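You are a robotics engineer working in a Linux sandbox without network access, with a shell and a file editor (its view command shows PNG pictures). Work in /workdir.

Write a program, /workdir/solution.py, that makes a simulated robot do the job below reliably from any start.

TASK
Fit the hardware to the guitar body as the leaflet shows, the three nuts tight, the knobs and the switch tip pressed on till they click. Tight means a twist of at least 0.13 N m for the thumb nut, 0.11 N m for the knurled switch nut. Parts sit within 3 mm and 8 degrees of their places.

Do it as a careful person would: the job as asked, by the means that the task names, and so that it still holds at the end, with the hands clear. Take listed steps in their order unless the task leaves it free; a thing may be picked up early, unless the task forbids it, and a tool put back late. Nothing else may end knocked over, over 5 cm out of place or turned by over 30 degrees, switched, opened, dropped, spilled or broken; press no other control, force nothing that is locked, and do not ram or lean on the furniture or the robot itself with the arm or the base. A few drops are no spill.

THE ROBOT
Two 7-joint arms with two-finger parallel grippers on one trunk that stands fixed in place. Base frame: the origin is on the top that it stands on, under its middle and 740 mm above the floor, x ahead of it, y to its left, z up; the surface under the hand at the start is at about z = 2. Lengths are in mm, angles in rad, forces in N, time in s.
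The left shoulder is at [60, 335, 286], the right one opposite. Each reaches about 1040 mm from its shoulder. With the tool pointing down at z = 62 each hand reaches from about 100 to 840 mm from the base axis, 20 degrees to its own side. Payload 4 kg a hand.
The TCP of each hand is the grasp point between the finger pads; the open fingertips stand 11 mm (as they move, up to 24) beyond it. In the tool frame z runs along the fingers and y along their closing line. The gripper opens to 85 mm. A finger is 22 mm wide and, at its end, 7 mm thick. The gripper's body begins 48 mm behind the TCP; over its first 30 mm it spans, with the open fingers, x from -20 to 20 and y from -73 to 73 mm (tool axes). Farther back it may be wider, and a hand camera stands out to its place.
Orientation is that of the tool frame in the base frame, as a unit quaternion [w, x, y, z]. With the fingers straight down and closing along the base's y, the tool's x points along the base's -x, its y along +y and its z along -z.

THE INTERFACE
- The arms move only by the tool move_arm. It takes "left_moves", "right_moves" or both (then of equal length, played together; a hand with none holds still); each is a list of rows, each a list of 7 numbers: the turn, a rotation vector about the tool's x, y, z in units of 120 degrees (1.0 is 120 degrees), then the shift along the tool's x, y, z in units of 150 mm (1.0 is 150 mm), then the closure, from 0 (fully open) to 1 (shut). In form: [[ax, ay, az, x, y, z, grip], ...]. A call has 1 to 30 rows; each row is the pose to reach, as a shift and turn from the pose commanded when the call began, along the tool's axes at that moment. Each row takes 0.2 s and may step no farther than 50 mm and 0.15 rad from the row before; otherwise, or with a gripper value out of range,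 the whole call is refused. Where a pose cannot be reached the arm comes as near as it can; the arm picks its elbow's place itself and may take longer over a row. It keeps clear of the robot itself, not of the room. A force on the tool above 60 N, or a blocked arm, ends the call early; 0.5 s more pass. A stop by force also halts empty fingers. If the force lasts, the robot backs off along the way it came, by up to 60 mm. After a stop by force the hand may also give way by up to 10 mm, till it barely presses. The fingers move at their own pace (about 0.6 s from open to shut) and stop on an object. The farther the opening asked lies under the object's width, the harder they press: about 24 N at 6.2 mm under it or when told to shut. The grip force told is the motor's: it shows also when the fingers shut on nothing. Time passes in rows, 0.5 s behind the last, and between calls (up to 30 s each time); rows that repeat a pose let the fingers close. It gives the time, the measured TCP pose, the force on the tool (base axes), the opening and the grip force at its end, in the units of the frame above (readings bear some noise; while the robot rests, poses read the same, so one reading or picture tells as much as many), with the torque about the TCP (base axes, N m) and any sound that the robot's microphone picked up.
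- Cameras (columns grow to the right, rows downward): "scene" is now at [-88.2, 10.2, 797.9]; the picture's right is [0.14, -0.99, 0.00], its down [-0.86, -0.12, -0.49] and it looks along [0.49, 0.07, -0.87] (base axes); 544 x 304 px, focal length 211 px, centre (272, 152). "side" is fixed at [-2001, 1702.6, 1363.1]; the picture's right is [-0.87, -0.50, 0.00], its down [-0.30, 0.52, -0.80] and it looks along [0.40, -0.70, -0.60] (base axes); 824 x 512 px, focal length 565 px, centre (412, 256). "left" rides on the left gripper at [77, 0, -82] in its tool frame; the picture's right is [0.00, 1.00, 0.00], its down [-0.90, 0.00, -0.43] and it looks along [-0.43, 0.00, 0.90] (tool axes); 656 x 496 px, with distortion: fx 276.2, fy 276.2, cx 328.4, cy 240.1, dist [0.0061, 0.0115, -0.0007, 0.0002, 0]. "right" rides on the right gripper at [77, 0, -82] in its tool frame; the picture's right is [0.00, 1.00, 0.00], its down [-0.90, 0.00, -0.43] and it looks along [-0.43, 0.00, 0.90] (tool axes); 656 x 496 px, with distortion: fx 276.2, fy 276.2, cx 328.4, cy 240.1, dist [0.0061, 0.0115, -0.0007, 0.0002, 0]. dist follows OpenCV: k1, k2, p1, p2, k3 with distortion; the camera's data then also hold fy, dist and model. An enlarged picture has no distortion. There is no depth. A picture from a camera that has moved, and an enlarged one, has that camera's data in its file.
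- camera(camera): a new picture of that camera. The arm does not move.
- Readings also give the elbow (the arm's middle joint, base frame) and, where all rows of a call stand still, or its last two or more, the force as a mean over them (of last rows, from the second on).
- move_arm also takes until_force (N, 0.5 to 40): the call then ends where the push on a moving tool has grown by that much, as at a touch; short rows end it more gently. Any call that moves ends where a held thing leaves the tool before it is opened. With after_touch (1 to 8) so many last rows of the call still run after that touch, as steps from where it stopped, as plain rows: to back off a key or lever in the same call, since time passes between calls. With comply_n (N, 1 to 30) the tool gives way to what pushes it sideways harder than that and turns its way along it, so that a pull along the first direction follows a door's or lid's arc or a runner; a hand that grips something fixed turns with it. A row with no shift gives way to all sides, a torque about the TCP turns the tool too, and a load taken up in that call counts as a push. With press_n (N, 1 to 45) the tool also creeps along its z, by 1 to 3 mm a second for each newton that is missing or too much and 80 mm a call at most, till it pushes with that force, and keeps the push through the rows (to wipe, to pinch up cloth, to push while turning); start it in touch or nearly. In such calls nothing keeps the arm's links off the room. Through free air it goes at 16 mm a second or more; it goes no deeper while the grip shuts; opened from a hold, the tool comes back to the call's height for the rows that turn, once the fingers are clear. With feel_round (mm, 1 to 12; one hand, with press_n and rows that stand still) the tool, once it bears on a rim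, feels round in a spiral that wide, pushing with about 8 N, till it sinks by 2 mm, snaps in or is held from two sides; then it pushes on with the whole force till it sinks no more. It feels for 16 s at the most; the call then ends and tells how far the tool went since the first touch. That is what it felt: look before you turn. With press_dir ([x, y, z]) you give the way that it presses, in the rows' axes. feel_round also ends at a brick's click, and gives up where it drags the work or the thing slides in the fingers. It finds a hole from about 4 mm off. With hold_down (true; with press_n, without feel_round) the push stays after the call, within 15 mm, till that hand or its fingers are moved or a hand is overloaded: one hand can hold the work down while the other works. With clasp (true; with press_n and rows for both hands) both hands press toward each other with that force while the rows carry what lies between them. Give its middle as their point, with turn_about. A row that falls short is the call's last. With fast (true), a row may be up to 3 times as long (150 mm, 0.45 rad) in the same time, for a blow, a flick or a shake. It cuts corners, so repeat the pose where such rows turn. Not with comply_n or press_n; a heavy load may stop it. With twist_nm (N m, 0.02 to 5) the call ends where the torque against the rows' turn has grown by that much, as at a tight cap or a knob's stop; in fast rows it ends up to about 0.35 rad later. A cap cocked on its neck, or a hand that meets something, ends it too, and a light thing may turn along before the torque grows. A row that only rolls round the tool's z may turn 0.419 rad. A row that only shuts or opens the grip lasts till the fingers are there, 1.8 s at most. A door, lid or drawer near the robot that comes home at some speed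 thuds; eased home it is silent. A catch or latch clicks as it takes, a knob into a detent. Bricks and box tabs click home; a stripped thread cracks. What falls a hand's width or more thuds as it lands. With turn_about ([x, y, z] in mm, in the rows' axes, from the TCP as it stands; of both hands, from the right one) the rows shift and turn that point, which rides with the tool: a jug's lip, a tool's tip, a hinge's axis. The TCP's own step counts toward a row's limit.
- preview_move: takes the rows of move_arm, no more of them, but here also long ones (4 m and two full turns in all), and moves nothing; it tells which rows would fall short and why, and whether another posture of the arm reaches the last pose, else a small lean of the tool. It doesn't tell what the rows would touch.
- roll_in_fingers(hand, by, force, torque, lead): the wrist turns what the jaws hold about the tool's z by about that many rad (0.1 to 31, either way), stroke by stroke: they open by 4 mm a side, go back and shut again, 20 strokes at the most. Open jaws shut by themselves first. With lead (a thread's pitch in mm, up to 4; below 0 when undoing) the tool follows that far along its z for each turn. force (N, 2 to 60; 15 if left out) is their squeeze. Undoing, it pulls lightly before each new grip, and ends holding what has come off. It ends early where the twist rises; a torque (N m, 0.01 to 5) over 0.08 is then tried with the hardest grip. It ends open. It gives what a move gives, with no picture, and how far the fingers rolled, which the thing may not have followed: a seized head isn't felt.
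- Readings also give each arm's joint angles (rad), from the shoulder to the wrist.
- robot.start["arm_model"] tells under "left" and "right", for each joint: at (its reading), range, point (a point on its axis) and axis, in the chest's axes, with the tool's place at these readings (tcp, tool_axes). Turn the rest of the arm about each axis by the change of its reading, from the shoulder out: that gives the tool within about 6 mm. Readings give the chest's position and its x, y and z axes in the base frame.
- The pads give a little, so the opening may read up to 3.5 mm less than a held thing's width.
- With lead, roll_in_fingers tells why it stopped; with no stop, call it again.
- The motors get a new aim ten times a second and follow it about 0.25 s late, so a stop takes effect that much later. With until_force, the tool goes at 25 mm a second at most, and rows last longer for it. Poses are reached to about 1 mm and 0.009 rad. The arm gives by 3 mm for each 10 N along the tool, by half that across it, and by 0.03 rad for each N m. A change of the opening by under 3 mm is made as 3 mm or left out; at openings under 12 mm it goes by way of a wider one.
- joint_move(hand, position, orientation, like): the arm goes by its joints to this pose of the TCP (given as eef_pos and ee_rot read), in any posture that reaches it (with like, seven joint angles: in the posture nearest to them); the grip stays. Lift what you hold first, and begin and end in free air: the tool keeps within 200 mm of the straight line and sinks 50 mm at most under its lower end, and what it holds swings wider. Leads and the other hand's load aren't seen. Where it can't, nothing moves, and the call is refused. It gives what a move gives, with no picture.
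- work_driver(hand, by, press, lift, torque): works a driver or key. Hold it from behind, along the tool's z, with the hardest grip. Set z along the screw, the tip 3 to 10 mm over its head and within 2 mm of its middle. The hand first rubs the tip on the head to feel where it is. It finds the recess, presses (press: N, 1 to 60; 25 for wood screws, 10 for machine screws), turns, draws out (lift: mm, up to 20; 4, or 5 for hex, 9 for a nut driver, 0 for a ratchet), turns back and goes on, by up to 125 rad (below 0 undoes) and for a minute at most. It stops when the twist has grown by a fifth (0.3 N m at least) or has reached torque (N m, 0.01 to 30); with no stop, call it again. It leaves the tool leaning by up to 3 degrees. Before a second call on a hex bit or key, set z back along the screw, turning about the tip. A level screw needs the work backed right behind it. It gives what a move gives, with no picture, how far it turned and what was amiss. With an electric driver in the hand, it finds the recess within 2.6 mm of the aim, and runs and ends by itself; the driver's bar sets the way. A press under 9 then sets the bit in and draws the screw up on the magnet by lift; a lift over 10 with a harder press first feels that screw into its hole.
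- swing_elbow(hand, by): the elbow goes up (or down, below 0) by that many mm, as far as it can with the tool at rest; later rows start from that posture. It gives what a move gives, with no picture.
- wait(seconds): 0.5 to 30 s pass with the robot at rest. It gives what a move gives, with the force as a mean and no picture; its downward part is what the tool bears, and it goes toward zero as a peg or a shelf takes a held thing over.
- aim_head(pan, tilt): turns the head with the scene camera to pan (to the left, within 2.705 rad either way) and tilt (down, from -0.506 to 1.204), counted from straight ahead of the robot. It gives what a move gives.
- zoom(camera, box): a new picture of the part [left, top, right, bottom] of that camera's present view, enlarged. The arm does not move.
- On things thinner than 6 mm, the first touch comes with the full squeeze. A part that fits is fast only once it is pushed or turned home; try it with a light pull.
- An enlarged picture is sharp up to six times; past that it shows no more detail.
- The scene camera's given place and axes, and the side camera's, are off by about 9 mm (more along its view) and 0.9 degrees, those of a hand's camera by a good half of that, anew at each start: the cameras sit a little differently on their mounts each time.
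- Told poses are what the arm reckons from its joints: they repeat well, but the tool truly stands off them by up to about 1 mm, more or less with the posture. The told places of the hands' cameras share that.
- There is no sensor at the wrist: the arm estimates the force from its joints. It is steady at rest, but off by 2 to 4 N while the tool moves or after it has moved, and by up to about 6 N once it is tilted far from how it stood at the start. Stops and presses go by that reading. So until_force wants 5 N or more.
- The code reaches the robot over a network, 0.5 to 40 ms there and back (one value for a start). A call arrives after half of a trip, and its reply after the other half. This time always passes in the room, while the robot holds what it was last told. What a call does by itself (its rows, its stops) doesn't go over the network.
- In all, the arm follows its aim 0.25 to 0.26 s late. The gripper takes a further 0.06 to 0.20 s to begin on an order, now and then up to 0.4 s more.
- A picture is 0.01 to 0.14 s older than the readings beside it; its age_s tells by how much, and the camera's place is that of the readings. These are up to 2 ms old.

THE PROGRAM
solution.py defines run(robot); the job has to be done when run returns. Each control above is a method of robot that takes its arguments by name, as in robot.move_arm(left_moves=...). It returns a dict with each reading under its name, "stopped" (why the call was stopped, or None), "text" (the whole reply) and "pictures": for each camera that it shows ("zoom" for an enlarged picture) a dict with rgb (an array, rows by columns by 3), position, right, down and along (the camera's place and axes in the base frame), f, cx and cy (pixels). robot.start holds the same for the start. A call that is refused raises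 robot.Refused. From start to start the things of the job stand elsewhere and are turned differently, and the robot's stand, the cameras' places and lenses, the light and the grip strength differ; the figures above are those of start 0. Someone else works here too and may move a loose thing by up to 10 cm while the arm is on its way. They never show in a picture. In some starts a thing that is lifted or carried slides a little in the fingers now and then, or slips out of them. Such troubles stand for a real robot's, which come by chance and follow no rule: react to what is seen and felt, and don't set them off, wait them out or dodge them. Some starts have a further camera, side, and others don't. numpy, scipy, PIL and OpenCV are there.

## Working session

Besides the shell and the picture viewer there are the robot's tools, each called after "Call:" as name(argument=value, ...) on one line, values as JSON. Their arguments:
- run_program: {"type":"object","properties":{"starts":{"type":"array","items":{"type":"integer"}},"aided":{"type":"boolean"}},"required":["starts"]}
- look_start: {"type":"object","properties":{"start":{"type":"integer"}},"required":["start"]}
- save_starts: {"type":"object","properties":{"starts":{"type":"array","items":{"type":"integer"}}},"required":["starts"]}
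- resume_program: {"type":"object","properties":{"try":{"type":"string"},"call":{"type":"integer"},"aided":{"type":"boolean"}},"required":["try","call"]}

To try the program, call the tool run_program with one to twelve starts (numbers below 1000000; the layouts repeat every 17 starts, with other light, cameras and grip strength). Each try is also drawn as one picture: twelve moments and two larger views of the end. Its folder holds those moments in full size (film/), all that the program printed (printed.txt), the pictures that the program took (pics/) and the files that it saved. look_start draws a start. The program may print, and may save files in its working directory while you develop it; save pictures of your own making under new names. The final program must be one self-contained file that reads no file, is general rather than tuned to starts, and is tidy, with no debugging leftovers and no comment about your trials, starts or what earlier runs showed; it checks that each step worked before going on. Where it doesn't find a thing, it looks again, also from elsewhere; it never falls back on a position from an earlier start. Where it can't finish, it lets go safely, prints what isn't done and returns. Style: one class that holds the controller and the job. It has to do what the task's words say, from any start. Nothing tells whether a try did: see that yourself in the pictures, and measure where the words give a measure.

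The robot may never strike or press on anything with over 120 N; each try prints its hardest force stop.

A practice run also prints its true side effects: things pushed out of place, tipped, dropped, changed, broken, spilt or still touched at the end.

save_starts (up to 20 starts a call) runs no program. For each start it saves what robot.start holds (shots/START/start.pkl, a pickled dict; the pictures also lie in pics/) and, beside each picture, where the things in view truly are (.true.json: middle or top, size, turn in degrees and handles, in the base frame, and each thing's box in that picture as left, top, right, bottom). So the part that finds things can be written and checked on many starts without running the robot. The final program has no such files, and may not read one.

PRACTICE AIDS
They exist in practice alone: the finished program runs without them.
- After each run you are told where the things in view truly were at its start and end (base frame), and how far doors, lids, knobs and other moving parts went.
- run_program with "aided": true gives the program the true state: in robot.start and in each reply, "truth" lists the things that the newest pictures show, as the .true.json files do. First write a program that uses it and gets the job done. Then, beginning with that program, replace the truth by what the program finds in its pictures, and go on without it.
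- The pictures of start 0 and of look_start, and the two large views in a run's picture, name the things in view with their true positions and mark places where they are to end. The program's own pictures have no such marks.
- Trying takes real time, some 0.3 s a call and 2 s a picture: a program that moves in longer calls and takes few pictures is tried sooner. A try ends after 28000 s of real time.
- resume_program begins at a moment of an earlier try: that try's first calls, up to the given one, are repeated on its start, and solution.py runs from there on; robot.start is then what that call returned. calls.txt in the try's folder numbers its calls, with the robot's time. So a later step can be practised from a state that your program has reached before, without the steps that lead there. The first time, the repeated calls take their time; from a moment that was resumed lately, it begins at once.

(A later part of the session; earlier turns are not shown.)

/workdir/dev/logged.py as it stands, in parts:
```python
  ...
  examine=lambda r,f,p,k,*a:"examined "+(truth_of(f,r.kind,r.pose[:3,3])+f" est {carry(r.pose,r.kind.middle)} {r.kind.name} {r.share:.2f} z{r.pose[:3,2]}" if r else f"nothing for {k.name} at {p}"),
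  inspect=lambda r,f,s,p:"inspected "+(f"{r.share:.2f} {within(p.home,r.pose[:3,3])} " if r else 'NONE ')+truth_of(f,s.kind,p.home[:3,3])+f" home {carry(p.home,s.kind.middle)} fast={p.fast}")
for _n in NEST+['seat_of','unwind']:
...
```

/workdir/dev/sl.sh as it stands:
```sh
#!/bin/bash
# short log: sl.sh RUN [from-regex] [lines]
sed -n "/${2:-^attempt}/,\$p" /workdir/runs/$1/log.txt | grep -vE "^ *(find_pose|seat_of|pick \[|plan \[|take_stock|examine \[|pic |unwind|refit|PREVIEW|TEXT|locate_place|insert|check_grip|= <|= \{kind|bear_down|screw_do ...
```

Call:
run_program(starts=[357,358,360,362,364,365,369,371], aided=true)

```text
start 357: the program ran to its end; ended at 2235 s after 1027 calls; force stops 0; side effects: none; picture: runs/016_start357/film.png
truly, at the start (base frame, mm): guitar body middle [364.0, 7.0, 37.0], turned -90.0 degrees; humbucker middle [565.0, -281.0, 13.0], turned 40.0 degrees; pickup ring middle [361.0, -260.0, 22.0], turned -179.0 degrees; humbucker middle [209.0, -295.0, 26.0], turned 55.0 degrees; pickup ring middle [446.0, -422.0, 15.0], turned 22.0 degrees; bridge post middle [362.0, 259.0, 20.0], turned -51.0 degrees; bridge middle [164.0, 357.0, 7.0], turned -163.0 degrees; tailpiece middle [282.0, 469.0, 7.0], turned 136.0 degrees; switch ring middle [483.0, -279.0, 27.0], turned -90.0 degrees; black volume knob middle [293.0, 346.0, 27.0], turned -16.0 degrees; cream tone knob middle [565.0, 312.0, 9.0], turned 156.0 degrees; black volume knob middle [413.0, 245.0, 10.0], turned 122.0 degrees; cream tone knob middle [253.0, 335.0, 27.0], turned 21.0 degrees; knurled switch nut middle [216.0, -409.0, 4.0], turned -21.0 degrees; switch tip middle [452.0, -235.0, 6.0], turned 78.0 degrees; knob board middle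 [375.0, 335.0, 9.0], turned -90.0 degrees
truly, at the end (base frame, mm): guitar body middle [365.0, 7.0, 37.0], turned -90.0 degrees; humbucker middle [365.0, 24.0, 45.0], turned 90.0 degrees; pickup ring middle [365.0, -73.0, 50.0], turned -90.0 degrees; humbucker middle [365.0, -73.0, 45.0], turned -90.0 degrees; pickup ring middle [365.0, 25.0, 50.0], turned 90.0 degrees; bridge post middle [402.0, 68.0, 48.0], turned -51.0 degrees; bridge middle [366.0, 68.0, 61.0], turned 90.0 degrees; tailpiece middle [365.0, 114.0, 53.0], turned -90.0 degrees; switch ring middle [457.0, -112.0, 47.0], turned -82.0 degrees; thumb nut middle [324.0, 114.0, 66.0], turned -52.0 degrees; black volume knob middle [279.0, 126.0, 57.0], turned -32.0 degrees; cream tone knob middle [235.0, 98.0, 57.0], turned 171.0 degrees; black volume knob middle [273.0, 66.0, 57.0], turned 91.0 degrees; cream tone knob middle [257.0, 164.0, 57.0], turned 51.0 degrees; valve shield middle [287.0, 616.0, 56.0], turned -90.0 degrees; pilot jewel middle [241.0, 602.0, 38.0], turned -90.0 degrees
pickup ring: it is no longer where it was
knurled switch nut: it cannot be fitted from this grip
switch tip: there is no room for the fingers
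switch tip: there is no room for the fingers
switch tip: there is no room for the fingers
switch tip: there is no room for the fingers
switch tip: there is no room for the fingers
switch tip: there is no room for the fingers
All parts are fitted.

start 358: the program ran to its end; ended at 1843 s after 798 calls; force stops 0; side effects: none; picture: runs/016_start358/film.png
truly, at the start (base frame, mm): guitar body middle [329.0, 201.0, 37.0], turned -86.0 degrees; humbucker middle [216.0, -102.0, 23.0], turned 124.0 degrees; pickup ring middle [405.0, -74.0, 22.0], turned -91.0 degrees; bridge post middle [579.0, 629.0, 16.0], turned 47.0 degrees; humbucker middle [388.0, -231.0, 13.0], turned 73.0 degrees; pickup ring middle [358.0, -148.0, 22.0], turned -113.0 degrees; bridge middle [150.0, 466.0, 7.0], turned -125.0 degrees; tailpiece middle [534.0, 538.0, 20.0], turned 62.0 degrees; switch ring middle [505.0, -80.0, 27.0], turned -91.0 degrees; thumb nut middle [423.0, 505.0, 24.0], turned 58.0 degrees; black volume knob middle [463.0, 637.0, 9.0], turned 12.0 degrees; cream tone knob middle [199.0, 645.0, 9.0], turned 94.0 degrees; thumb nut middle [394.0, 559.0, 24.0], turned -98.0 degrees; black volume knob middle [295.0, 631.0, 9.0], turned -86.0 degrees; cream tone knob middle [484.0, 440.0, 11.0], turned 10.0 degrees; pickup board middle [396.0, -113.0, 16.0], turned -91.0 degrees
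truly, at the end (base frame, mm): guitar body middle [329.0, 201.0, 37.0], turned -86.0 degrees; humbucker middle [336.0, 121.0, 45.0], turned -86.0 degrees; pickup ring middle [337.0, 122.0, 50.0], turned -86.0 degrees; bridge post middle [362.0, 265.0, 48.0], turned 75.0 degrees; humbucker middle [329.0, 219.0, 45.0], turned 95.0 degrees; pickup ring middle [329.0, 219.0, 50.0], turned -85.0 degrees; bridge middle [325.0, 262.0, 61.0], turned 94.0 degrees; tailpiece middle [322.0, 308.0, 53.0], turned -86.0 degrees; thumb nut middle [363.0, 312.0, 66.0], turned 4.0 degrees; black volume knob middle [463.0, 637.0, 9.0], turned 12.0 degrees; cream tone knob middle [194.0, 283.0, 59.0], turned -7.0 degrees; thumb nut middle [281.0, 305.0, 66.0], turned 178.0 degrees; black volume knob middle [295.0, 631.0, 9.0], turned -86.0 degrees; cream tone knob middle [484.0, 440.0, 11.0], turned 10.0 degrees; valve shield middle [287.0, 816.0, 56.0], turned -90.0 degrees; pilot jewel middle [241.0, 802.0, 38.0], turned -90.0 degrees
bridge post: the fingers did not close on it as they should
bridge: the arm cannot get there
bridge: the arm cannot get there
bridge: the arm cannot get there
knurled switch nut: it cannot be fitted from this grip
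cream tone knob: the arm cannot get there
cream tone knob: the arm cannot get there
cream tone knob: the arm cannot get there
cream tone knob: the arm cannot get there
cream tone knob: the arm cannot get there
cream tone knob: the arm cannot get there
cream tone knob: the arm cannot get there
cream tone knob: the arm cannot get there
cream tone knob: the arm cannot get there
cream tone knob: the arm cannot get there
cream tone knob: the arm cannot get there
cream tone knob: the arm cannot get there
Not fitted: cream tone knob, cream tone knob, black volume knob, black volume knob

start 360: the program ran to its end; ended at 2042 s after 897 calls; force stops 0; side effects: none; picture: runs/016_start360/film.png
truly, at the start (base frame, mm): guitar body middle [364.0, 107.0, 37.0], turned -90.0 degrees; humbucker middle [149.0, -103.0, 13.0], turned -43.0 degrees; pickup ring middle [341.0, -285.0, 20.0], turned -2.0 degrees; humbucker middle [230.0, -297.0, 24.0], turned -170.0 degrees; pickup ring middle [531.0, -287.0, 13.0], turned 129.0 degrees; bridge post middle [417.0, 511.0, 20.0], turned -78.0 degrees; bridge middle [219.0, 348.0, 7.0], turned 97.0 degrees; tailpiece middle [413.0, 384.0, 25.0], turned -5.0 degrees; switch ring middle [487.0, -177.0, 27.0], turned -93.0 degrees; thumb nut middle [191.0, 425.0, 6.0], turned -50.0 degrees; black volume knob middle [155.0, 500.0, 9.0], turned -164.0 degrees; cream tone knob middle [404.0, 472.0, 27.0], turned 25.0 degrees; thumb nut middle [326.0, 372.0, 24.0], turned -48.0 degrees; black volume knob middle [251.0, 522.0, 9.0], turned 142.0 degrees; cream tone knob middle [353.0, 524.0, 9.0], turned 178.0 degrees; knurled switch nut middle [455.0, -337.0, 4.0], turned 179.0 degrees
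truly, at the end (base frame, mm): guitar body middle [364.0, 107.0, 37.0], turned -90.0 degrees; humbucker middle [365.0, 124.0, 45.0], turned 90.0 degrees; pickup ring middle [365.0, 123.0, 50.0], turned 90.0 degrees; humbucker middle [365.0, 27.0, 45.0], turned -90.0 degrees; pickup ring middle [366.0, 26.0, 50.0], turned -90.0 degrees; bridge post middle [328.0, 168.0, 48.0], turned 178.0 degrees; bridge middle [365.0, 168.0, 61.0], turned 90.0 degrees; tailpiece middle [365.0, 214.0, 53.0], turned -90.0 degrees; thumb nut middle [406.0, 214.0, 66.0], turned -109.0 degrees; black volume knob middle [273.0, 166.0, 57.0], turned 91.0 degrees; cream tone knob middle [235.0, 198.0, 57.0], turned -19.0 degrees; thumb nut middle [324.0, 214.0, 66.0], turned -108.0 degrees; black volume knob middle [279.0, 226.0, 57.0], turned 30.0 degrees; cream tone knob middle [257.0, 264.0, 57.0], turned 57.0 degrees; valve shield middle [287.0, 716.0, 56.0], turned -90.0 degrees; pilot jewel middle [241.0, 702.0, 38.0], turned -90.0 degrees
thumb nut: it cannot be fitted from this grip
All parts are fitted.

start 362: the program ran to its end; ended at 1518 s after 770 calls; force stops 0; side effects: none; picture: runs/016_start362/film.png
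truly, at the start (base frame, mm): guitar body middle [337.0, 51.0, 37.0], turned -87.0 degrees; humbucker middle [380.0, -312.0, 31.0], turned -174.0 degrees; pickup ring middle [594.0, -343.0, 4.0], turned 144.0 degrees; bridge post middle [554.0, 397.0, 16.0], turned -169.0 degrees; humbucker middle [259.0, -352.0, 26.0], turned -23.0 degrees; pickup ring middle [483.0, -361.0, 16.0], turned 170.0 degrees; bridge middle [443.0, 308.0, 7.0], turned 89.0 degrees; tailpiece middle [449.0, 467.0, 10.0], turned -90.0 degrees; switch ring middle [483.0, -229.0, 27.0], turned -90.0 degrees; black volume knob middle [435.0, 386.0, 9.0], turned -56.0 degrees; cream tone knob middle [385.0, 504.0, 9.0], turned 97.0 degrees; black volume knob middle [315.0, 370.0, 27.0], turned 95.0 degrees; cream tone knob middle [346.0, 426.0, 27.0], turned 107.0 degrees; knurled switch nut middle [426.0, -377.0, 4.0], turned 32.0 degrees; pickup board middle [375.0, -265.0, 16.0], turned -90.0 degrees; guitar leaflet middle [634.0, 63.0, 133.0], turned -91.0 degrees
truly, at the end (base frame, mm): guitar body middle [337.0, 51.0, 37.0], turned -87.0 degrees; humbucker middle [337.0, 68.0, 45.0], turned -87.0 degrees; pickup ring middle [337.0, 68.0, 50.0], turned 93.0 degrees; bridge post middle [297.0, 110.0, 48.0], turned 119.0 degrees; humbucker middle [342.0, -30.0, 45.0], turned 94.0 degrees; pickup ring middle [342.0, -30.0, 50.0], turned -87.0 degrees; bridge middle [443.0, 308.0, 7.0], turned 89.0 degrees; tailpiece middle [139.0, 53.0, 10.0], turned 117.0 degrees; switch ring middle [437.0, -62.0, 47.0], turned -73.0 degrees; black volume knob middle [435.0, 386.0, 9.0], turned -56.0 degrees; cream tone knob middle [385.0, 504.0, 9.0], turned 97.0 degrees; black volume knob middle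 [315.0, 369.0, 27.0], turned 95.0 degrees; cream tone knob middle [346.0, 426.0, 27.0], turned 107.0 degrees; knurled switch nut middle [426.0, -377.0, 4.0], turned 32.0 degrees; switch tip middle [216.0, -223.0, 6.0], turned -13.0 degrees; valve shield middle [287.0, 666.0, 56.0], turned -90.0 degrees
tailpiece: it is no longer where it was
Not fitted: tailpiece, bridge, knurled switch nut, thumb nut, thumb nut, switch tip, cream tone knob, cream tone knob, black volume knob, black volume knob

start 364: the program ran to its end; ended at 2211 s after 967 calls; force stops 0; side effects: none; picture: runs/016_start364/film.png
truly, at the start (base frame, mm): guitar body middle [364.0, 7.0, 37.0], turned -90.0 degrees; humbucker middle [562.0, -300.0, 13.0], turned 158.0 degrees; pickup ring middle [549.0, -433.0, 4.0], turned -92.0 degrees; bridge post middle [157.0, 241.0, 16.0], turned 123.0 degrees; humbucker middle [178.0, -265.0, 13.0], turned 135.0 degrees; pickup ring middle [312.0, -417.0, 4.0], turned 98.0 degrees; bridge post middle [300.0, 471.0, 16.0], turned 22.0 degrees; bridge middle [339.0, 337.0, 25.0], turned -82.0 degrees; tailpiece middle [460.0, 416.0, 7.0], turned 90.0 degrees; switch ring middle [483.0, -279.0, 27.0], turned -90.0 degrees; black volume knob middle [573.0, 295.0, 9.0], turned -42.0 degrees; cream tone knob middle [262.0, 343.0, 27.0], turned -75.0 degrees; thumb nut middle [528.0, 369.0, 24.0], turned -160.0 degrees; black volume knob middle [167.0, 117.0, 9.0], turned 72.0 degrees; cream tone knob middle [154.0, 354.0, 9.0], turned 148.0 degrees; knurled switch nut middle [428.0, -394.0, 9.0], turned -178.0 degrees
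truly, at the end (base frame, mm): guitar body middle [364.0, 7.0, 37.0], turned -90.0 degrees; humbucker middle [365.0, -74.0, 45.0], turned -90.0 degrees; pickup ring middle [365.0, 24.0, 50.0], turned -90.0 degrees; humbucker middle [365.0, 24.0, 45.0], turned 90.0 degrees; pickup ring middle [365.0, -74.0, 50.0], turned -90.0 degrees; bridge post middle [402.0, 68.0, 48.0], turned -36.0 degrees; bridge middle [365.0, 68.0, 61.0], turned -90.0 degrees; tailpiece middle [365.0, 114.0, 53.0], turned 90.0 degrees; switch ring middle [457.0, -112.0, 47.0], turned -60.0 degrees; black volume knob middle [278.0, 126.0, 57.0], turned 6.0 degrees; cream tone knob middle [235.0, 98.0, 57.0], turned -74.0 degrees; thumb nut middle [323.0, 114.0, 66.0], turned 143.0 degrees; black volume knob middle [273.0, 66.0, 57.0], turned 101.0 degrees; cream tone knob middle [256.0, 164.0, 57.0], turned -93.0 degrees; valve shield middle [287.0, 616.0, 56.0], turned -90.0 degrees; pilot jewel middle [241.0, 602.0, 38.0], turned -90.0 degrees
All parts are fitted.

start 365: the program ran to its end; ended at 4193 s after 1966 calls; force stops 0; side effects: none; picture: runs/016_start365/film.png
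truly, at the start (base frame, mm): guitar body middle [283.0, -11.0, 37.0], turned -1.0 degrees; humbucker middle [575.0, -358.0, 13.0], turned 177.0 degrees; pickup ring middle [414.0, -438.0, 4.0], turned 129.0 degrees; humbucker middle [287.0, -433.0, 13.0], turned 104.0 degrees; pickup ring middle [233.0, -223.0, 17.0], turned 58.0 degrees; bridge post middle [259.0, 185.0, 18.0], turned -25.0 degrees; bridge middle [507.0, 211.0, 9.0], turned 172.0 degrees; tailpiece middle [502.0, 457.0, 10.0], turned -6.0 degrees; switch ring middle [483.0, -279.0, 27.0], turned -90.0 degrees; black volume knob middle [360.0, 444.0, 9.0], turned 40.0 degrees; cream tone knob middle [435.0, 266.0, 9.0], turned -92.0 degrees; thumb nut middle [312.0, 213.0, 8.0], turned -54.0 degrees; black volume knob middle [170.0, 297.0, 9.0], turned -122.0 degrees; cream tone knob middle [359.0, 218.0, 11.0], turned -84.0 degrees; knurled switch nut middle [393.0, -339.0, 22.0], turned 21.0 degrees; switch tip middle [331.0, -235.0, 6.0], turned -86.0 degrees
truly, at the end (base frame, mm): guitar body middle [279.0, -10.0, 37.0], turned 1.0 degrees; humbucker middle [261.0, -10.0, 45.0], turned -179.0 degrees; pickup ring middle [359.0, -8.0, 50.0], turned -179.0 degrees; bridge post middle [219.0, -48.0, 48.0], turned -40.0 degrees; humbucker middle [359.0, -8.0, 45.0], turned -179.0 degrees; pickup ring middle [262.0, -10.0, 50.0], turned 1.0 degrees; bridge post middle [217.0, 26.0, 48.0], turned -69.0 degrees; bridge middle [218.0, -11.0, 61.0], turned 1.0 degrees; tailpiece middle [172.0, -11.0, 53.0], turned 0.0 degrees; switch ring middle [397.0, 84.0, 47.0], turned -44.0 degrees; thumb nut middle [259.0, 200.0, 8.0], turned -164.0 degrees; black volume knob middle [360.0, 444.0,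 9.0], turned 40.0 degrees; cream tone knob middle [435.0, 266.0, 9.0], turned -92.0 degrees; thumb nut middle [173.0, -53.0, 66.0], turned -129.0 degrees; cream tone knob middle [359.0, 218.0, 11.0], turned -84.0 degrees; valve shield middle [287.0, 616.0, 56.0], turned -90.0 degrees
tailpiece: it is no longer where it was
thumb nut: it cannot be fitted from this grip
thumb nut: it does not sit on its place
thumb nut: it does not come free
thumb nut: it does not sit on its place
thumb nut: it does not come free
thumb nut: the body is not where it seemed to be
thumb nut: it is nowhere to be seen
thumb nut: the body is not where it seemed to be
Not fitted: thumb nut, thumb nut, switch tip, cream tone knob, cream tone knob, black volume knob, black volume knob

start 369: the program ran to its end; ended at 2514 s after 1093 calls; force stops 0; side effects: none; picture: runs/016_start369/film.png
truly, at the start (base frame, mm): guitar body middle [365.0, 7.0, 37.0], turned -90.0 degrees; humbucker middle [375.0, -387.0, 31.0], turned -62.0 degrees; pickup ring middle [461.0, -316.0, 22.0], turned -103.0 degrees; humbucker middle [175.0, -252.0, 13.0], turned -169.0 degrees; pickup ring middle [561.0, -507.0, 4.0], turned 23.0 degrees; bridge post middle [261.0, 448.0, 16.0], turned -25.0 degrees; bridge middle [590.0, 303.0, 7.0], turned 114.0 degrees; tailpiece middle [470.0, 293.0, 25.0], turned -47.0 degrees; switch ring middle [558.0, -342.0, 27.0], turned -103.0 degrees; thumb nut middle [400.0, 243.0, 7.0], turned 133.0 degrees; black volume knob middle [441.0, 458.0, 9.0], turned -121.0 degrees; cream tone knob middle [207.0, 411.0, 9.0], turned -170.0 degrees; thumb nut middle [267.0, 241.0, 7.0], turned 9.0 degrees; black volume knob middle [197.0, 309.0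, 9.0], turned -86.0 degrees; cream tone knob middle [307.0, 461.0, 11.0], turned 2.0 degrees; guitar leaflet middle [635.0, 12.0, 133.0], turned -89.0 degrees
truly, at the end (base frame, mm): guitar body middle [364.0, 6.0, 37.0], turned -90.0 degrees; humbucker middle [364.0, -74.0, 45.0], turned -90.0 degrees; pickup ring middle [366.0, 24.0, 50.0], turned -90.0 degrees; humbucker middle [365.0, 24.0, 45.0], turned 90.0 degrees; pickup ring middle [364.0, -74.0, 50.0], turned 90.0 degrees; bridge post middle [328.0, 68.0, 48.0], turned -131.0 degrees; bridge middle [365.0, 68.0, 61.0], turned 90.0 degrees; tailpiece middle [365.0, 114.0, 53.0], turned -90.0 degrees; switch ring middle [457.0, -112.0, 47.0], turned -75.0 degrees; thumb nut middle [406.0, 114.0, 66.0], turned 12.0 degrees; black volume knob middle [273.0, 66.0, 57.0], turned 179.0 degrees; cream tone knob middle [235.0, 98.0, 57.0], turned 145.0 degrees; thumb nut middle [324.0, 114.0, 66.0], turned 160.0 degrees; black volume knob middle [279.0, 126.0, 57.0], turned 77.0 degrees; cream tone knob middle [257.0, 164.0, 57.0], turned 53.0 degrees; valve shield middle [287.0, 616.0, 56.0], turned -90.0 degrees
pickup ring: it slipped out of the fingers
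bridge post: it is no longer where it was
All parts are fitted.

start 371: the program ran to its end; ended at 1556 s after 854 calls; force stops 0; side effects: none; picture: runs/016_start371/film.png
truly, at the start (base frame, mm): guitar body middle [220.0, -593.0, 37.0], turned 178.0 degrees; humbucker middle [554.0, -1002.0, 13.0], turned 136.0 degrees; pickup ring middle [164.0, -864.0, 4.0], turned -154.0 degrees; humbucker middle [407.0, -840.0, 31.0], turned 71.0 degrees; pickup ring middle [229.0, -1042.0, 4.0], turned -73.0 degrees; bridge middle [291.0, -346.0, 21.0], turned -56.0 degrees; tailpiece middle [440.0, -138.0, 10.0], turned -106.0 degrees; switch ring middle [489.0, -856.0, 27.0], turned -88.0 degrees; thumb nut middle [166.0, -384.0, 6.0], turned 109.0 degrees; black volume knob middle [435.0, -269.0, 27.0], turned 27.0 degrees; cream tone knob middle [466.0, -355.0, 10.0], turned 65.0 degrees; thumb nut middle [393.0, -246.0, 24.0], turned 101.0 degrees; black volume knob middle [381.0, -301.0, 27.0], turned -110.0 degrees; cream tone knob middle [550.0, -252.0, 9.0], turned -112.0 degrees; knurled switch nut middle [326.0, -835.0, 22.0], turned -122.0 degrees; switch tip middle [340.0, -868.0, 24.0], turned 161.0 degrees
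truly, at the end (base frame, mm): guitar body middle [220.0, -593.0, 37.0], turned 178.0 degrees; humbucker middle [139.0, -591.0, 45.0], turned -2.0 degrees; pickup ring middle [237.0, -593.0, 50.0], turned 178.0 degrees; bridge post middle [280.0, -633.0, 48.0], turned 55.0 degrees; humbucker middle [237.0, -594.0, 45.0], turned -2.0 degrees; pickup ring middle [139.0, -591.0, 50.0], turned 178.0 degrees; bridge post middle [283.0, -559.0, 48.0], turned 174.0 degrees; bridge middle [291.0, -346.0, 21.0], turned -56.0 degrees; tailpiece middle [173.0, -935.0, 10.0], turned -122.0 degrees; switch ring middle [100.0, -683.0, 47.0], turned -92.0 degrees; thumb nut middle [166.0, -384.0, 6.0], turned 109.0 degrees; black volume knob middle [435.0, -269.0, 27.0], turned 27.0 degrees; cream tone knob middle [466.0, -355.0, 10.0], turned 65.0 degrees; thumb nut middle [393.0, -246.0, 24.0], turned 101.0 degrees; black volume knob middle [441.0, -297.0, 27.0], turned -118.0 degrees; cream tone knob middle [550.0, -252.0, 9.0], turned -112.0 degrees
the bench: the leaflet is not to be seen
Not fitted: tailpiece, bridge, knurled switch nut, thumb nut, thumb nut, switch tip, cream tone knob, cream tone knob, black volume knob, black volume knob
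```

```bash
cd /workdir/dev; head -1 ../runs/016_start357/log.txt; tail -qn1 ../runs/016_start*/log.txt; ls ../runs/016_start357/film; for s in 357 360 364 369; do echo == $s; grep -h "inspected" ../runs/016_start$s/log.txt | sed -E 's/ +/ /g; s/inspected //; s/home.*fast=/f/; s/z\[.*\]//' | cut -c1-80 | awk '{printf "%s | ",$0}'; echo; done
```

```text
ENV {'OPENBLAS_NUM_THREADS': '1', 'OMP_NUM_THREADS': '1'} 1
END done 17 t 2234.6 cpu 193.952214282 calls 1027 pics 225
END done 13 t 1843.1 cpu 116.813613512 calls 798 pics 162
END done 17 t 2042.3 cpu 123.496928513 calls 897 pics 189
END done 7 t 1517.8 cpu 207.47498621 calls 770 pics 157
END done 17 t 2211.3 cpu 198.681143029 calls 967 pics 206
END done 10 t 4193.1 cpu 587.046150568 calls 1962 pics 469
END done 17 t 2514.0 cpu 216.590903645 calls 1093 pics 224
END done 7 t 1556.5 cpu 181.942559578 calls 854 pics 188
00_0s.png
01_60s.png
02_100s.png
03_179s.png
04_299s.png
05_467s.png
06_764s.png
07_942s.png
08_1176s.png
09_1500s.png
10_1910s.png
11_2235s.png
== 357
 0.84 [-0.54 0.11 0.8 ] TRUE [365.0, 25.0, 45.0] yaw90.0 T0  fTrue |  0.81 [-1.34 -0.54 0.31] TRUE [365.0, -73.0, 45.0] yaw-90.0 T0  fTrue |  0.79 [-0.03 -0.15 -0.41] TRUE [365.0, 25.0, 50.0] yaw90.0 T0  fTrue |  0.77 [-0.14 0.24 -1.05] TRUE [365.0, -73.0, 50.0] yaw-90.0 T0  fTrue |  0.77 [ 0.52 -0.04 0.19] TRUE [457.0, -112.0, 47.0] yaw-82.0 T0  fTrue |  0.67 [-0. -0.17 0.81] TRUE [328.0, 68.0, 48.0] yaw-177.0 T0  fTrue |  0.63 [-0.53 0.03 1.13] TRUE [402.0, 68.0, 48.0] yaw-51.0 T0  fTrue |  0.84 [-0.06 -0.73 -0.67] TRUE [365.0, 114.0, 53.0] yaw-90.0 T0  fTrue |  0.82 [ 0.72 0.05 -0.38] TRUE [365.0, 68.0, 61.0] yaw90.0 T0  fTrue |  0.64 [-0.25 -0.53 1.21] TRUE [457.0, -112.0, 52.0] yaw-45.0 T0  fTrue |  0.64 [ 0.32 -0.23 1.42] TRUE [324.0, 114.0, 66.0] yaw-52.0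 T0  fTrue |  0.58 [ 0.08 0.39 -0.16] TRUE [406.0, 114.0, 66.0] yaw-45.0 T0  fTrue |  0.69 [-0.53 -0.11 -0.54] TRUE [457.0, -112.0, 68.0] yaw-18.0 T0  fTrue |  0.60 [ 0.13 -0.05 -0.07] TRUE [235.0, 98.0, 57.0] yaw171.0 T0  fTrue |  0.57 [0.27 0.04 0.41] TRUE [257.0, 164.0, 57.0] yaw51.0 T0  fTrue |  0.61 [ 0.23 -0.4 -0.21] TRUE [273.0, 66.0, 57.0] yaw91.0 T0  fTrue |  0.60 [ 0.07 -0.06 0.41] TRUE [279.0, 126.0, 57.0] yaw-32.0 T0  fTrue | 
== 360
 0.79 [0.36 0.03 0.49] TRUE [365.0, 124.0, 45.0] yaw90.0 T0  fTrue |  0.81 [-0.14 0.1 0.64] TRUE [365.0, 27.0, 45.0] yaw-90.0 T0  fTrue |  0.73 [ 0.52 -0.18 -0.07] TRUE [365.0, 123.0, 50.0] yaw90.0 T0  fTrue |  0.78 [-0.12 0.46 -0.01] TRUE [366.0, 26.0, 50.0] yaw-90.0 T0  fTrue |  0.77 [-0.22 0.14 0.08] TRUE [457.0, -12.0, 47.0] yaw-67.0 T0  fTrue |  0.66 [0.38 0.23 0.72] TRUE [328.0, 168.0, 48.0] yaw177.0 T0  fTrue |  0.67 [ 0.03 -0.02 0.41] TRUE [402.0, 168.0, 48.0] yaw39.0 T0  fTrue |  0.84 [-0.12 0.29 -0.36] TRUE [365.0, 214.0, 53.0] yaw-90.0 T0  fTrue |  0.80 [ 0.36 0.14 -0.94] TRUE [365.0, 168.0, 61.0] yaw90.0 T0  fTrue |  0.57 [-0.14 -0.18 0.17] TRUE [457.0, -12.0, 52.0] yaw-128.0 T0  fTrue |  0.64 [ 0.54 -0.32 0.75] TRUE [324.0, 214.0, 66.0] yaw-108.0 T0  fTrue |  0.59 [-0.14 -0.34 0.22] TRUE [406.0, 214.0, 66.0] yaw-109.0 T0  fTrue |  0.74 [-0.07 0.04 0.37] fTrue |  0.59 [ 0.35 -0.15 -0.17] TRUE [235.0, 198.0, 57.0] yaw-19.0 T0  fTrue |  0.57 [ 0.14 -0.09 -0. ] TRUE [257.0, 264.0, 57.0] yaw57.0 T0  fTrue |  0.61 [0.26 0.11 0.01] TRUE [273.0, 166.0, 57.0] yaw91.0 T0  fTrue |  0.62 [ 0.35 -0.16 -0.74] TRUE [279.0, 226.0, 57.0] yaw30.0 T0  fTrue | 
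== 364
 0.80 [ 0.02 0.29 -0.27] TRUE [365.0, 24.0, 45.0] yaw90.0 T0  fTrue |  0.76 [-0.58 0.28 0.4 ] TRUE [365.0, -74.0, 45.0] yaw-90.0 T0  fTrue |  0.74 [-0.21 0.26 0.05] TRUE [365.0, 24.0, 50.0] yaw-90.0 T0  fTrue |  0.75 [ 0.22 -0.13 -0.27] TRUE [365.0, -74.0, 50.0] yaw-90.0 T0  fTrue |  0.72 [ 0.35 0.47 -0. ] TRUE [457.0, -112.0, 47.0] yaw-60.0 T0  fTrue |  0.63 [-0.22 0.43 0.04] TRUE [328.0, 68.0, 48.0] yaw139.0 T0  fTrue |  0.62 [ 0.38 -0.2 0.21] TRUE [402.0, 68.0, 48.0] yaw-37.0 T0  fTrue |  0.87 [ 0.08 0.41 -0.49] TRUE [365.0, 114.0, 53.0] yaw90.0 T0  fTrue |  0.82 [ 0.7 0.17 -0.15] TRUE [365.0, 68.0, 61.0] yaw-90.0 T0  fTrue |  0.63 [ 0.58 0.07 -0.2 ] TRUE [457.0, -112.0, 52.0] yaw31.0 T0  fTrue |  0.62 [ 0.03 -0.71 0.07] TRUE [324.0, 114.0, 66.0] yaw143.0 T0  fTrue |  0.63 [-0.51 -0.13 -0.12] TRUE [405.0, 114.0, 66.0] yaw7.0 T0  fTrue |  0.75 [-0.11 -0.01 -0.31] TRUE [457.0, -112.0, 68.0] yaw5.0 T0  fTrue |  0.59 [-0.17 0.01 -0.81] TRUE [235.0, 98.0, 57.0] yaw-74.0 T0  fTrue |  0.58 [-0.15 -0.04 0.09] TRUE [256.0, 164.0, 57.0] yaw-93.0 T0  fTrue |  0.58 [-0.13 0.05 -0.82] TRUE [273.0, 66.0, 57.0] yaw101.0 T0  fTrue |  0.62 [-0.01 0.2 -0.93] TRUE [278.0, 126.0, 57.0] yaw6.0 T0  fTrue | 
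== 369
 0.77 [0.26 0.16 0.38] TRUE [365.0, 24.0, 45.0] yaw90.0 T0  fTrue |  0.80 [-0.17 -0.46 0.21] TRUE [365.0, -74.0, 45.0] yaw-90.0 T0  fTrue |  0.77 [ 0.1 0.45 -0.07] TRUE [366.0, 24.0, 50.0] yaw-90.0 T0  fTrue |  0.78 [-0.51 -0.29 -0.66] TRUE [365.0, -74.0, 50.0] yaw90.0 T0  fTrue |  0.79 [ 0. 0.29 -0.45] TRUE [457.0, -112.0, 47.0] yaw-75.0 T0  fTrue |  0.65 [ 0.77 0.08 -0.39] TRUE [328.0, 68.0, 48.0] yaw-131.0 T0  fTrue |  0.65 [0.24 0.18 0.87] TRUE [402.0, 68.0, 48.0] yaw-37.0 T0  fTrue |  0.86 [ 0.01 -0.03 -0.5 ] TRUE [365.0, 114.0, 53.0] yaw-90.0 T0  fTrue |  0.81 [-0.07 -0.01 -0.9 ] TRUE [365.0, 68.0, 61.0] yaw90.0 T0  fTrue |  0.61 [ 0.28 -0. -0.3 ] TRUE [457.0, -112.0, 52.0] yaw106.0 T0  fTrue |  0.66 [-0.43 -0.22 1.05] TRUE [324.0, 114.0, 66.0] yaw160.0 T0  fTrue |  0.65 [ 0.21 -0.32 1.11] TRUE [406.0, 114.0, 66.0] yaw12.0 T0  fTrue |  0.73 [-0.16 0.09 -0.9 ] fTrue |  0.59 [ 0.27 -0.31 0.04] TRUE [235.0, 98.0, 57.0] yaw145.0 T0  fTrue |  0.61 [-0.14 0.3 -0.43] TRUE [257.0, 164.0, 57.0] yaw53.0 T0  fTrue |  0.53 [-0.06 0.36 0.03] TRUE [273.0, 66.0, 57.0] yaw179.0 T0  fTrue |  0.63 [-0.35 -0.28 -1.08] TRUE [279.0, 126.0, 57.0] yaw77.0 T0  fTrue | 
```

View /workdir/runs/016_start357/film.png

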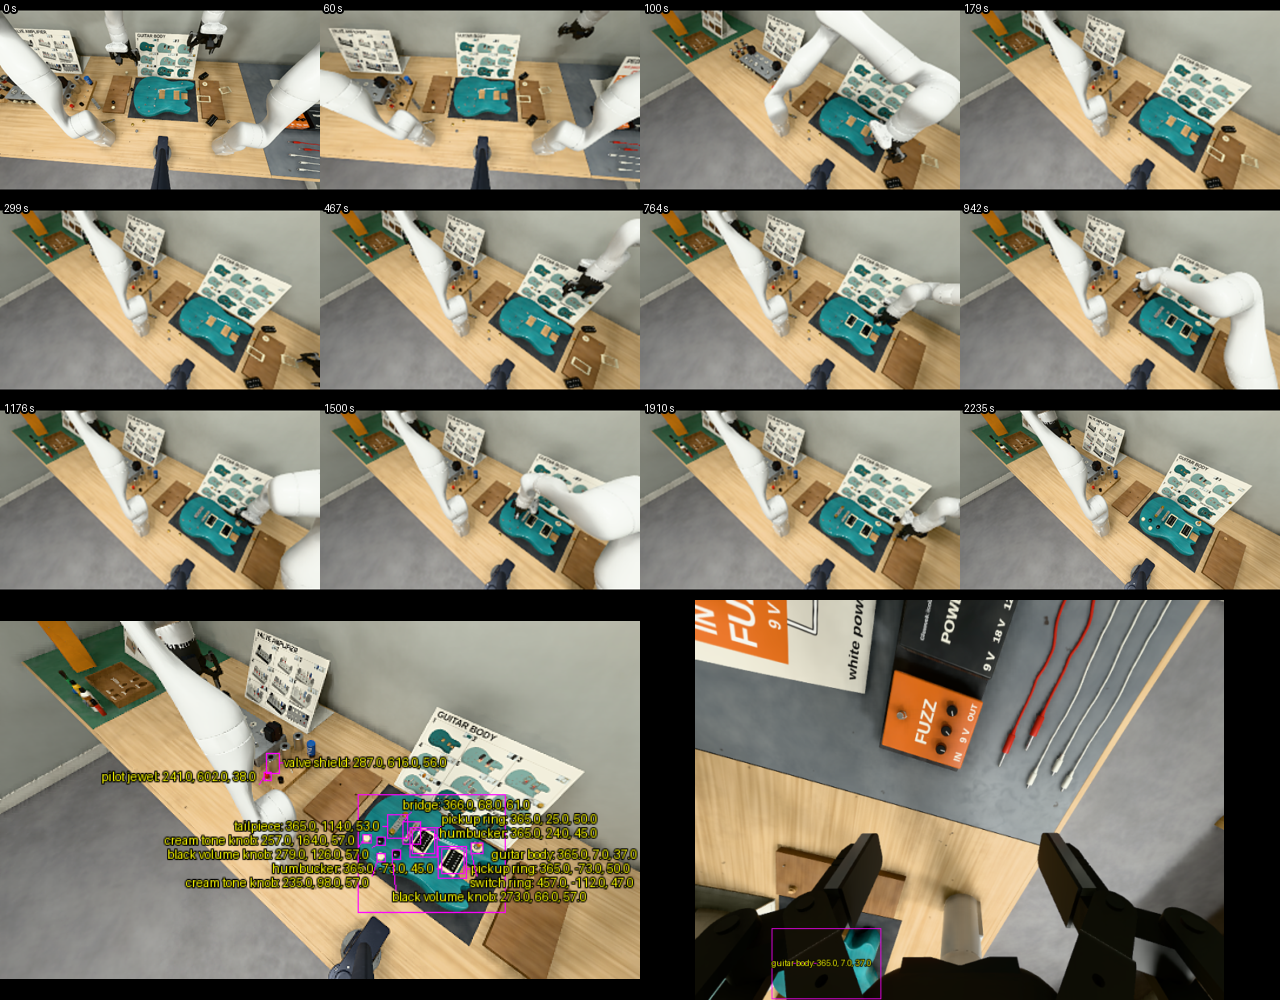

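```bash
cd /workdir/dev; grep -nE "^attempt|FLY|PREVIEW|!!" ../runs/016_start358/log.txt | cut -c1-330 | sed -n 8,48p
```

```text
390: !! the fingers did not close on it as they should
391:attempt [step5] #389 t682.5 cpu74
447:attempt [step6] #436 t759.8 cpu82
487:attempt [step7] #466 t805.8 cpu85
529:attempt [step8] #495 t851.6 cpu86
537:  PREVIEW 23 right hand would fall short: row 14, 15, 16, 17, 18, 19, 20, 21, 22, 23 (row 14: the arm would meet the other arm; short by 22.0 mm and 0.07 rad; another posture of the arm reaches the last pose)
538:  FLY failed right <[151.44 454.53  70.93] z[-0.21  0.3  -0.93] yaw147.66> strain 2.3039862364248407 at <[205.67 106.38 339.17] z[ 0.    0.01 -1.  ] yaw71.77> [1.211, 0.356, -0.052, 1.314, 0.016, 1.468, -0.009]
539:  !! the arm cannot get there
540: !! the arm cannot get there
541:attempt [step8] #504 t879.9 cpu87
545:  PREVIEW 23 right hand would fall short: row 14, 15, 16, 17, 18, 19, 20, 21, 22, 23 (row 14: the arm would meet the other arm; short by 22.0 mm and 0.07 rad; another posture of the arm reaches the last pose)
547:  PREVIEW 15 right hand would fall short: row 8, 9, 10, 11, 12, 13, 14, 15 (row 8: the arm would meet the other arm; short by 34.0 mm and 0.105 rad; another posture of the arm reaches the last pose)
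548:  FLY failed right <[151.44 454.53  70.93] z[-0.21  0.3  -0.93] yaw147.66> strain 2.3039862364248407 at <[204.87 105.98 340.07] z[ 0.   -0.01 -1.  ] yaw71.29> [1.215, 0.363, -0.051, 1.3, 0.019, 1.485, -0.019]
549:  !! the arm cannot get there
550: !! the arm cannot get there
551:attempt [step8] #507 t881.8 cpu88
555:  PREVIEW 15 right hand would fall short: row 8, 9, 10, 11, 12, 13, 14, 15 (row 8: the arm would meet the other arm; short by 34.0 mm and 0.105 rad; another posture of the arm reaches the last pose)
557:  PREVIEW 15 right hand would fall short: row 8, 9, 10, 11, 12, 13, 14, 15 (row 8: the arm would meet the other arm; short by 34.0 mm and 0.105 rad; another posture of the arm reaches the last pose)
558:  FLY failed right <[151.44 454.53  70.93] z[-0.21  0.3  -0.93] yaw147.66> strain 2.3039862364248407 at <[204.87 105.98 340.17] z[ 0.   -0.01 -1.  ] yaw71.29> [1.215, 0.363, -0.051, 1.3, 0.019, 1.485, -0.019]
559:  !! the arm cannot get there
560: !! the arm cannot get there
561:attempt [step8] #510 t883.7 cpu88
599:attempt [step9] #538 t925.9 cpu90
624:  !! it cannot be fitted from this grip
625: !! it cannot be fitted from this grip
626:attempt [step9] #555 t948.8 cpu92
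636:attempt [step9] #566 t963.8 cpu94
683:attempt [step10] #599 t1187.8 cpu97
704:attempt [step10] #625 t1239.8 cpu104
752:attempt [step11] #660 t1485.6 cpu108
801:attempt [step12] #698 t1715.2 cpu111
842:attempt [step13] #731 t1761.8 cpu113
870:  PREVIEW 12 left hand would fall short: row 12 (row 12: joint 4 at its end (1 is at the shoulder); short by 0.0 mm and 0.157 rad; no clear posture reaches the last pose from here; it does with the tool turned by [-0.017, 0.262, 0.0] rad about the base axes)
873:  PREVIEW 13 left hand would fall short: row 13 (row 13: joint 4 at its end (1 is at the shoulder); short by 1.0 mm and 0.175 rad; no clear posture reaches the last pose from here; it does with the tool turned by [-0.017, 0.262, 0.0] rad about the base axes)
874:  FLY failed left <[193.12 283.42 117.27] z[-0.  0. -1.] yaw-85.54> strain inf at <[493.45 178.72 340.1 ] z[ 0.  0. -1.] yaw-19.34> [0.314, 0.358, -0.033, 1.309, 0.016, 1.475, -0.009]
875:  !! the arm cannot get there
876: !! the arm cannot get there
877:attempt [step13] #760 t1815.1 cpu116
879:  PREVIEW 13 left hand would fall short: row 13 (row 13: joint 4 at its end (1 is at the shoulder); short by 1.0 mm and 0.175 rad; no clear posture reaches the last pose from here; it does with the tool turned by [-0.017, 0.262, 0.0] rad about the base axes)
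881:  PREVIEW 13 left hand would fall short: row 13 (row 13: joint 4 at its end (1 is at the shoulder); short by 1.0 mm and 0.175 rad; no clear posture reaches the last pose from here; it does with the tool turned by [-0.017, 0.262, 0.0] rad about the base axes)
882:  FLY failed left <[193.12 283.42 117.27] z[-0.  0. -1.] yaw-85.54> strain inf at <[494.25 178.12 340.1 ] z[-0. -0. -1.] yaw-19.34> [0.309, 0.365, -0.035, 1.3, 0.009, 1.48, -0.005]
```

```bash
cd /workdir/dev; ./sl.sh 016_start362 "^attempt .step7" 90 210 | grep -vE "support|FLY"
```

```text
attempt [step7] #452 t804.5 cpu83
 = {part={kind=tailpiece pose=<[442.2 468.76 9.99] z[ 1. -0.04 -0.01] yaw145.51> share=0.71} hand=left width=14 pose=<[449.7 476.68 32.8 ] z[-0.02 -0.34 -0.94] yaw-91.82> gap=6. direct=False cost=8.745}
 !! it is no longer where it was
 !! it is no longer where it was
attempt [step7] #455 t812.1 cpu85
 examined TRUE [519.0,400.0,10.0] yaw-2.0 T90 z[0.0,20.0] est [519.43 401.32 9.11] tailpiece 0.80 z[ 1. -0.02 0.01]
 = {part={kind=tailpiece pose=<[512.43 401.47 9.01] z[ 1. -0.02 0.01] yaw-12.90> share=0.802} hand=left width=14 pose=<[519.32 408.15 27.68] z[ 0.01 -0.34 -0.94] yaw88.55> gap=6. direct=False cost=7.701}
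 width 14.0 inhand <[-0. -7. 19.79] z[-0. 1. 0.] yaw0.00>
 examined TRUE [140.0,54.0,10.0] yaw-63.0 T90 z[0.0,20.0] est [140.04 54.98 9.87] tailpiece 0.63 z[-0.45 0.89 -0.02]
attempt [step7] #495 t881.5 cpu97
 = {part={kind=tailpiece pose=<[143.19 48.73 9.98] z[-0.45 0.89 -0.02] yaw-83.24> share=0.628} hand=right width=14 pose=<[146.05 58.32 28.42] z[-0.3 -0.17 -0.94] yaw26.38> gap=6. direct=False cost=9.631}
 width 14.0 inhand <[ 0. 7. 19.79] z[ 0. -1. -0.] yaw0.00>
 examined TRUE [140.0,-56.0,10.0] yaw-117.0 T90 z[0.0,20.0] est [140.09 -55.55 8.34] tailpiece 0.60 z[-0.45 -0.89 -0. ]
attempt [step7] #520 t936.0 cpu105
 = {part={kind=tailpiece pose=<[143.26 -49.31 8.35] z[-0.45 -0.89 -0. ] yaw108.31> share=0.599} hand=left width=14 pose=<[146.59 -58.91 28.33] z[-0.31 0.16 -0.94] yaw-26.92> gap=6. direct=False cost=11.276}
 width 14.0 inhand <[-0. -7. 21.29] z[-0. 1. 0.] yaw-0.00>
 examined TRUE [140.0,52.0,10.0] yaw120.0 T90 z[0.0,20.0] est [139.21 52.63 9.7 ] tailpiece 0.58 z[-0.49 0.87 -0.01]
attempt [step7] #547 t996.9 cpu115
 = {part={kind=tailpiece pose=<[142.67 46.55 9.75] z[-0.49 0.87 -0.01] yaw-87.19> share=0.575} hand=right width=14 pose=<[145.09 56.13 28.26] z[-0.3 -0.18 -0.94] yaw29.44> gap=6. direct=False cost=13.55}
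 width 14.0 inhand <[ 0. 7. 19.79] z[-0. -1. 0.] yaw-0.00>
 examined TRUE [139.0,-54.0,10.0] yaw-119.0 T90 z[0.0,20.0] est [139.52 -53.69 8.89] tailpiece 0.66 z[-0.44 -0.9 0.01]
attempt [step7] #576 t1061.5 cpu125
 = {part={kind=tailpiece pose=<[142.59 -47.39 8.81] z[-0.44 -0.9 0.01] yaw-137.55> share=0.658} hand=left width=14 pose=<[145.78 -56.49 27.45] z[-0.32 0.14 -0.94] yaw-26.21> gap=6. direct=False cost=15.277}
 width 14.0 inhand <[-0. -7. 19.79] z[-0. 1. 0.] yaw0.00>
 examined TRUE [139.0,53.0,10.0] yaw23.0 T90 z[0.0,20.0] est [139.04 54.36 9.48] tailpiece 0.63 z[-0.45 0.89 -0.01]
attempt [step7] #601 t1125.2 cpu141
 = {part={kind=tailpiece pose=<[142.22 48.12 9.52] z[-0.45 0.89 -0.01] yaw-113.46> share=0.628} hand=right width=14 pose=<[145.15 57.6 28.02] z[-0.31 -0.16 -0.94] yaw26.83> gap=6. direct=False cost=17.586}
 width 14.0 inhand <[-0. 7. 19.79] z[ 0. -1. -0.] yaw-0.00>
 examined TRUE [138.0,-55.0,10.0] yaw64.0 T90 z[0.0,20.0] est [138.78 -53.74 8.31] tailpiece 0.46 z[-0.44 -0.89 -0.09]
attempt [step7] #628 t1186.9 cpu152
 = {part={kind=tailpiece pose=<[141.86 -47.48 8.96] z[-0.44 -0.89 -0.09] yaw65.39> share=0.462} hand=left width=14 pose=<[144.94 -59. 29.6 ] z[-0.27 0.23 -0.93] yaw-24.25> gap=6. direct=False cost=27.66}
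 width 14.0 inhand <[ 0. -7. 22.79] z[-0. 1. 0.] yaw0.00>
 examined TRUE [138.0,53.0,10.0] yaw-63.0 T90 z[0.0,20.0] est [137.98 53.77 9.8 ] tailpiece 0.61 z[-0.46 0.89 -0. ]
attempt [step7] #657 t1254.6 cpu164
 = {part={kind=tailpiece pose=<[141.19 47.55 9.83] z[-0.46 0.89 -0. ] yaw-122.71> share=0.609} hand=right width=14 pose=<[144.07 57.01 28.35] z[-0.31 -0.16 -0.94] yaw27.22> gap=6. direct=False cost=21.532}
 width 14.0 inhand <[-0. 7. 19.79] z[ 0. -1. -0.] yaw0.00>
 examined TRUE [140.0,-54.0,10.0] yaw-1.0 T90 z[0.0,20.0] est [140.23 -53.65 8.35] tailpiece 0.58 z[-0.48 -0.88 -0.02]
attempt [step7] #684 t1314.0 cpu173
 = {part={kind=tailpiece pose=<[143.56 -47.5 8.46] z[-0.48 -0.88 -0.02] yaw62.27> share=0.576} hand=left width=14 pose=<[146.49 -57.39 28.35] z[-0.29 0.18 -0.94] yaw-28.08> gap=6. direct=False cost=23.757}
 width 14.0 inhand <[-0. -7. 21.29] z[-0. 1. 0.] yaw0.00>
 examined TRUE [141.0,49.0,10.0] yaw125.0 T90 z[0.0,20.0] est [140.27 50.3 9.79] tailpiece 0.61 z[-0.55 0.84 -0. ]
attempt [step7] #713 t1381.6 cpu187
 = {part={kind=tailpiece pose=<[144.1 44.44 9.8 ] z[-0.55 0.84 -0. ] yaw-138.45> share=0.609} hand=right width=14 pose=<[146.07 54.12 28.32] z[-0.29 -0.19 -0.94] yaw33.13> gap=6. direct=False cost=25.365}
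 width 14.0 inhand <[-0. 7. 19.79] z[-0. -1. 0.] yaw0.00>
 examined TRUE [139.0,-41.0,10.0] yaw-117.0 T90 z[0.0,20.0] est [138.86 -40.17 8.57] tailpiece 0.55 z[-0.44 -0.9 -0.02]
attempt [step7] #740 t1442.6 cpu196
 = {part={kind=tailpiece pose=<[141.95 -33.89 8.73] z[-0.44 -0.9 -0.02] yaw69.15> share=0.548} hand=left width=14 pose=<[145.23 -43.79 28.56] z[-0.3 0.17 -0.94] yaw-25.77> gap=6. direct=False cost=27.418}
 width 14.0 inhand <[ 0. -7. 21.29] z[-0. 1. 0.] yaw0.00>
 examined TRUE [139.0,53.0,10.0] yaw117.0 T90 z[0.0,20.0] est [138.66 54.28 9.06] tailpiece 0.65 z[-0.46 0.89 0.01]
withdraw [] #765 t1503.2 cpu207
END done 7 t 1517.8 cpu 207.47498621 calls 770 pics 157
```

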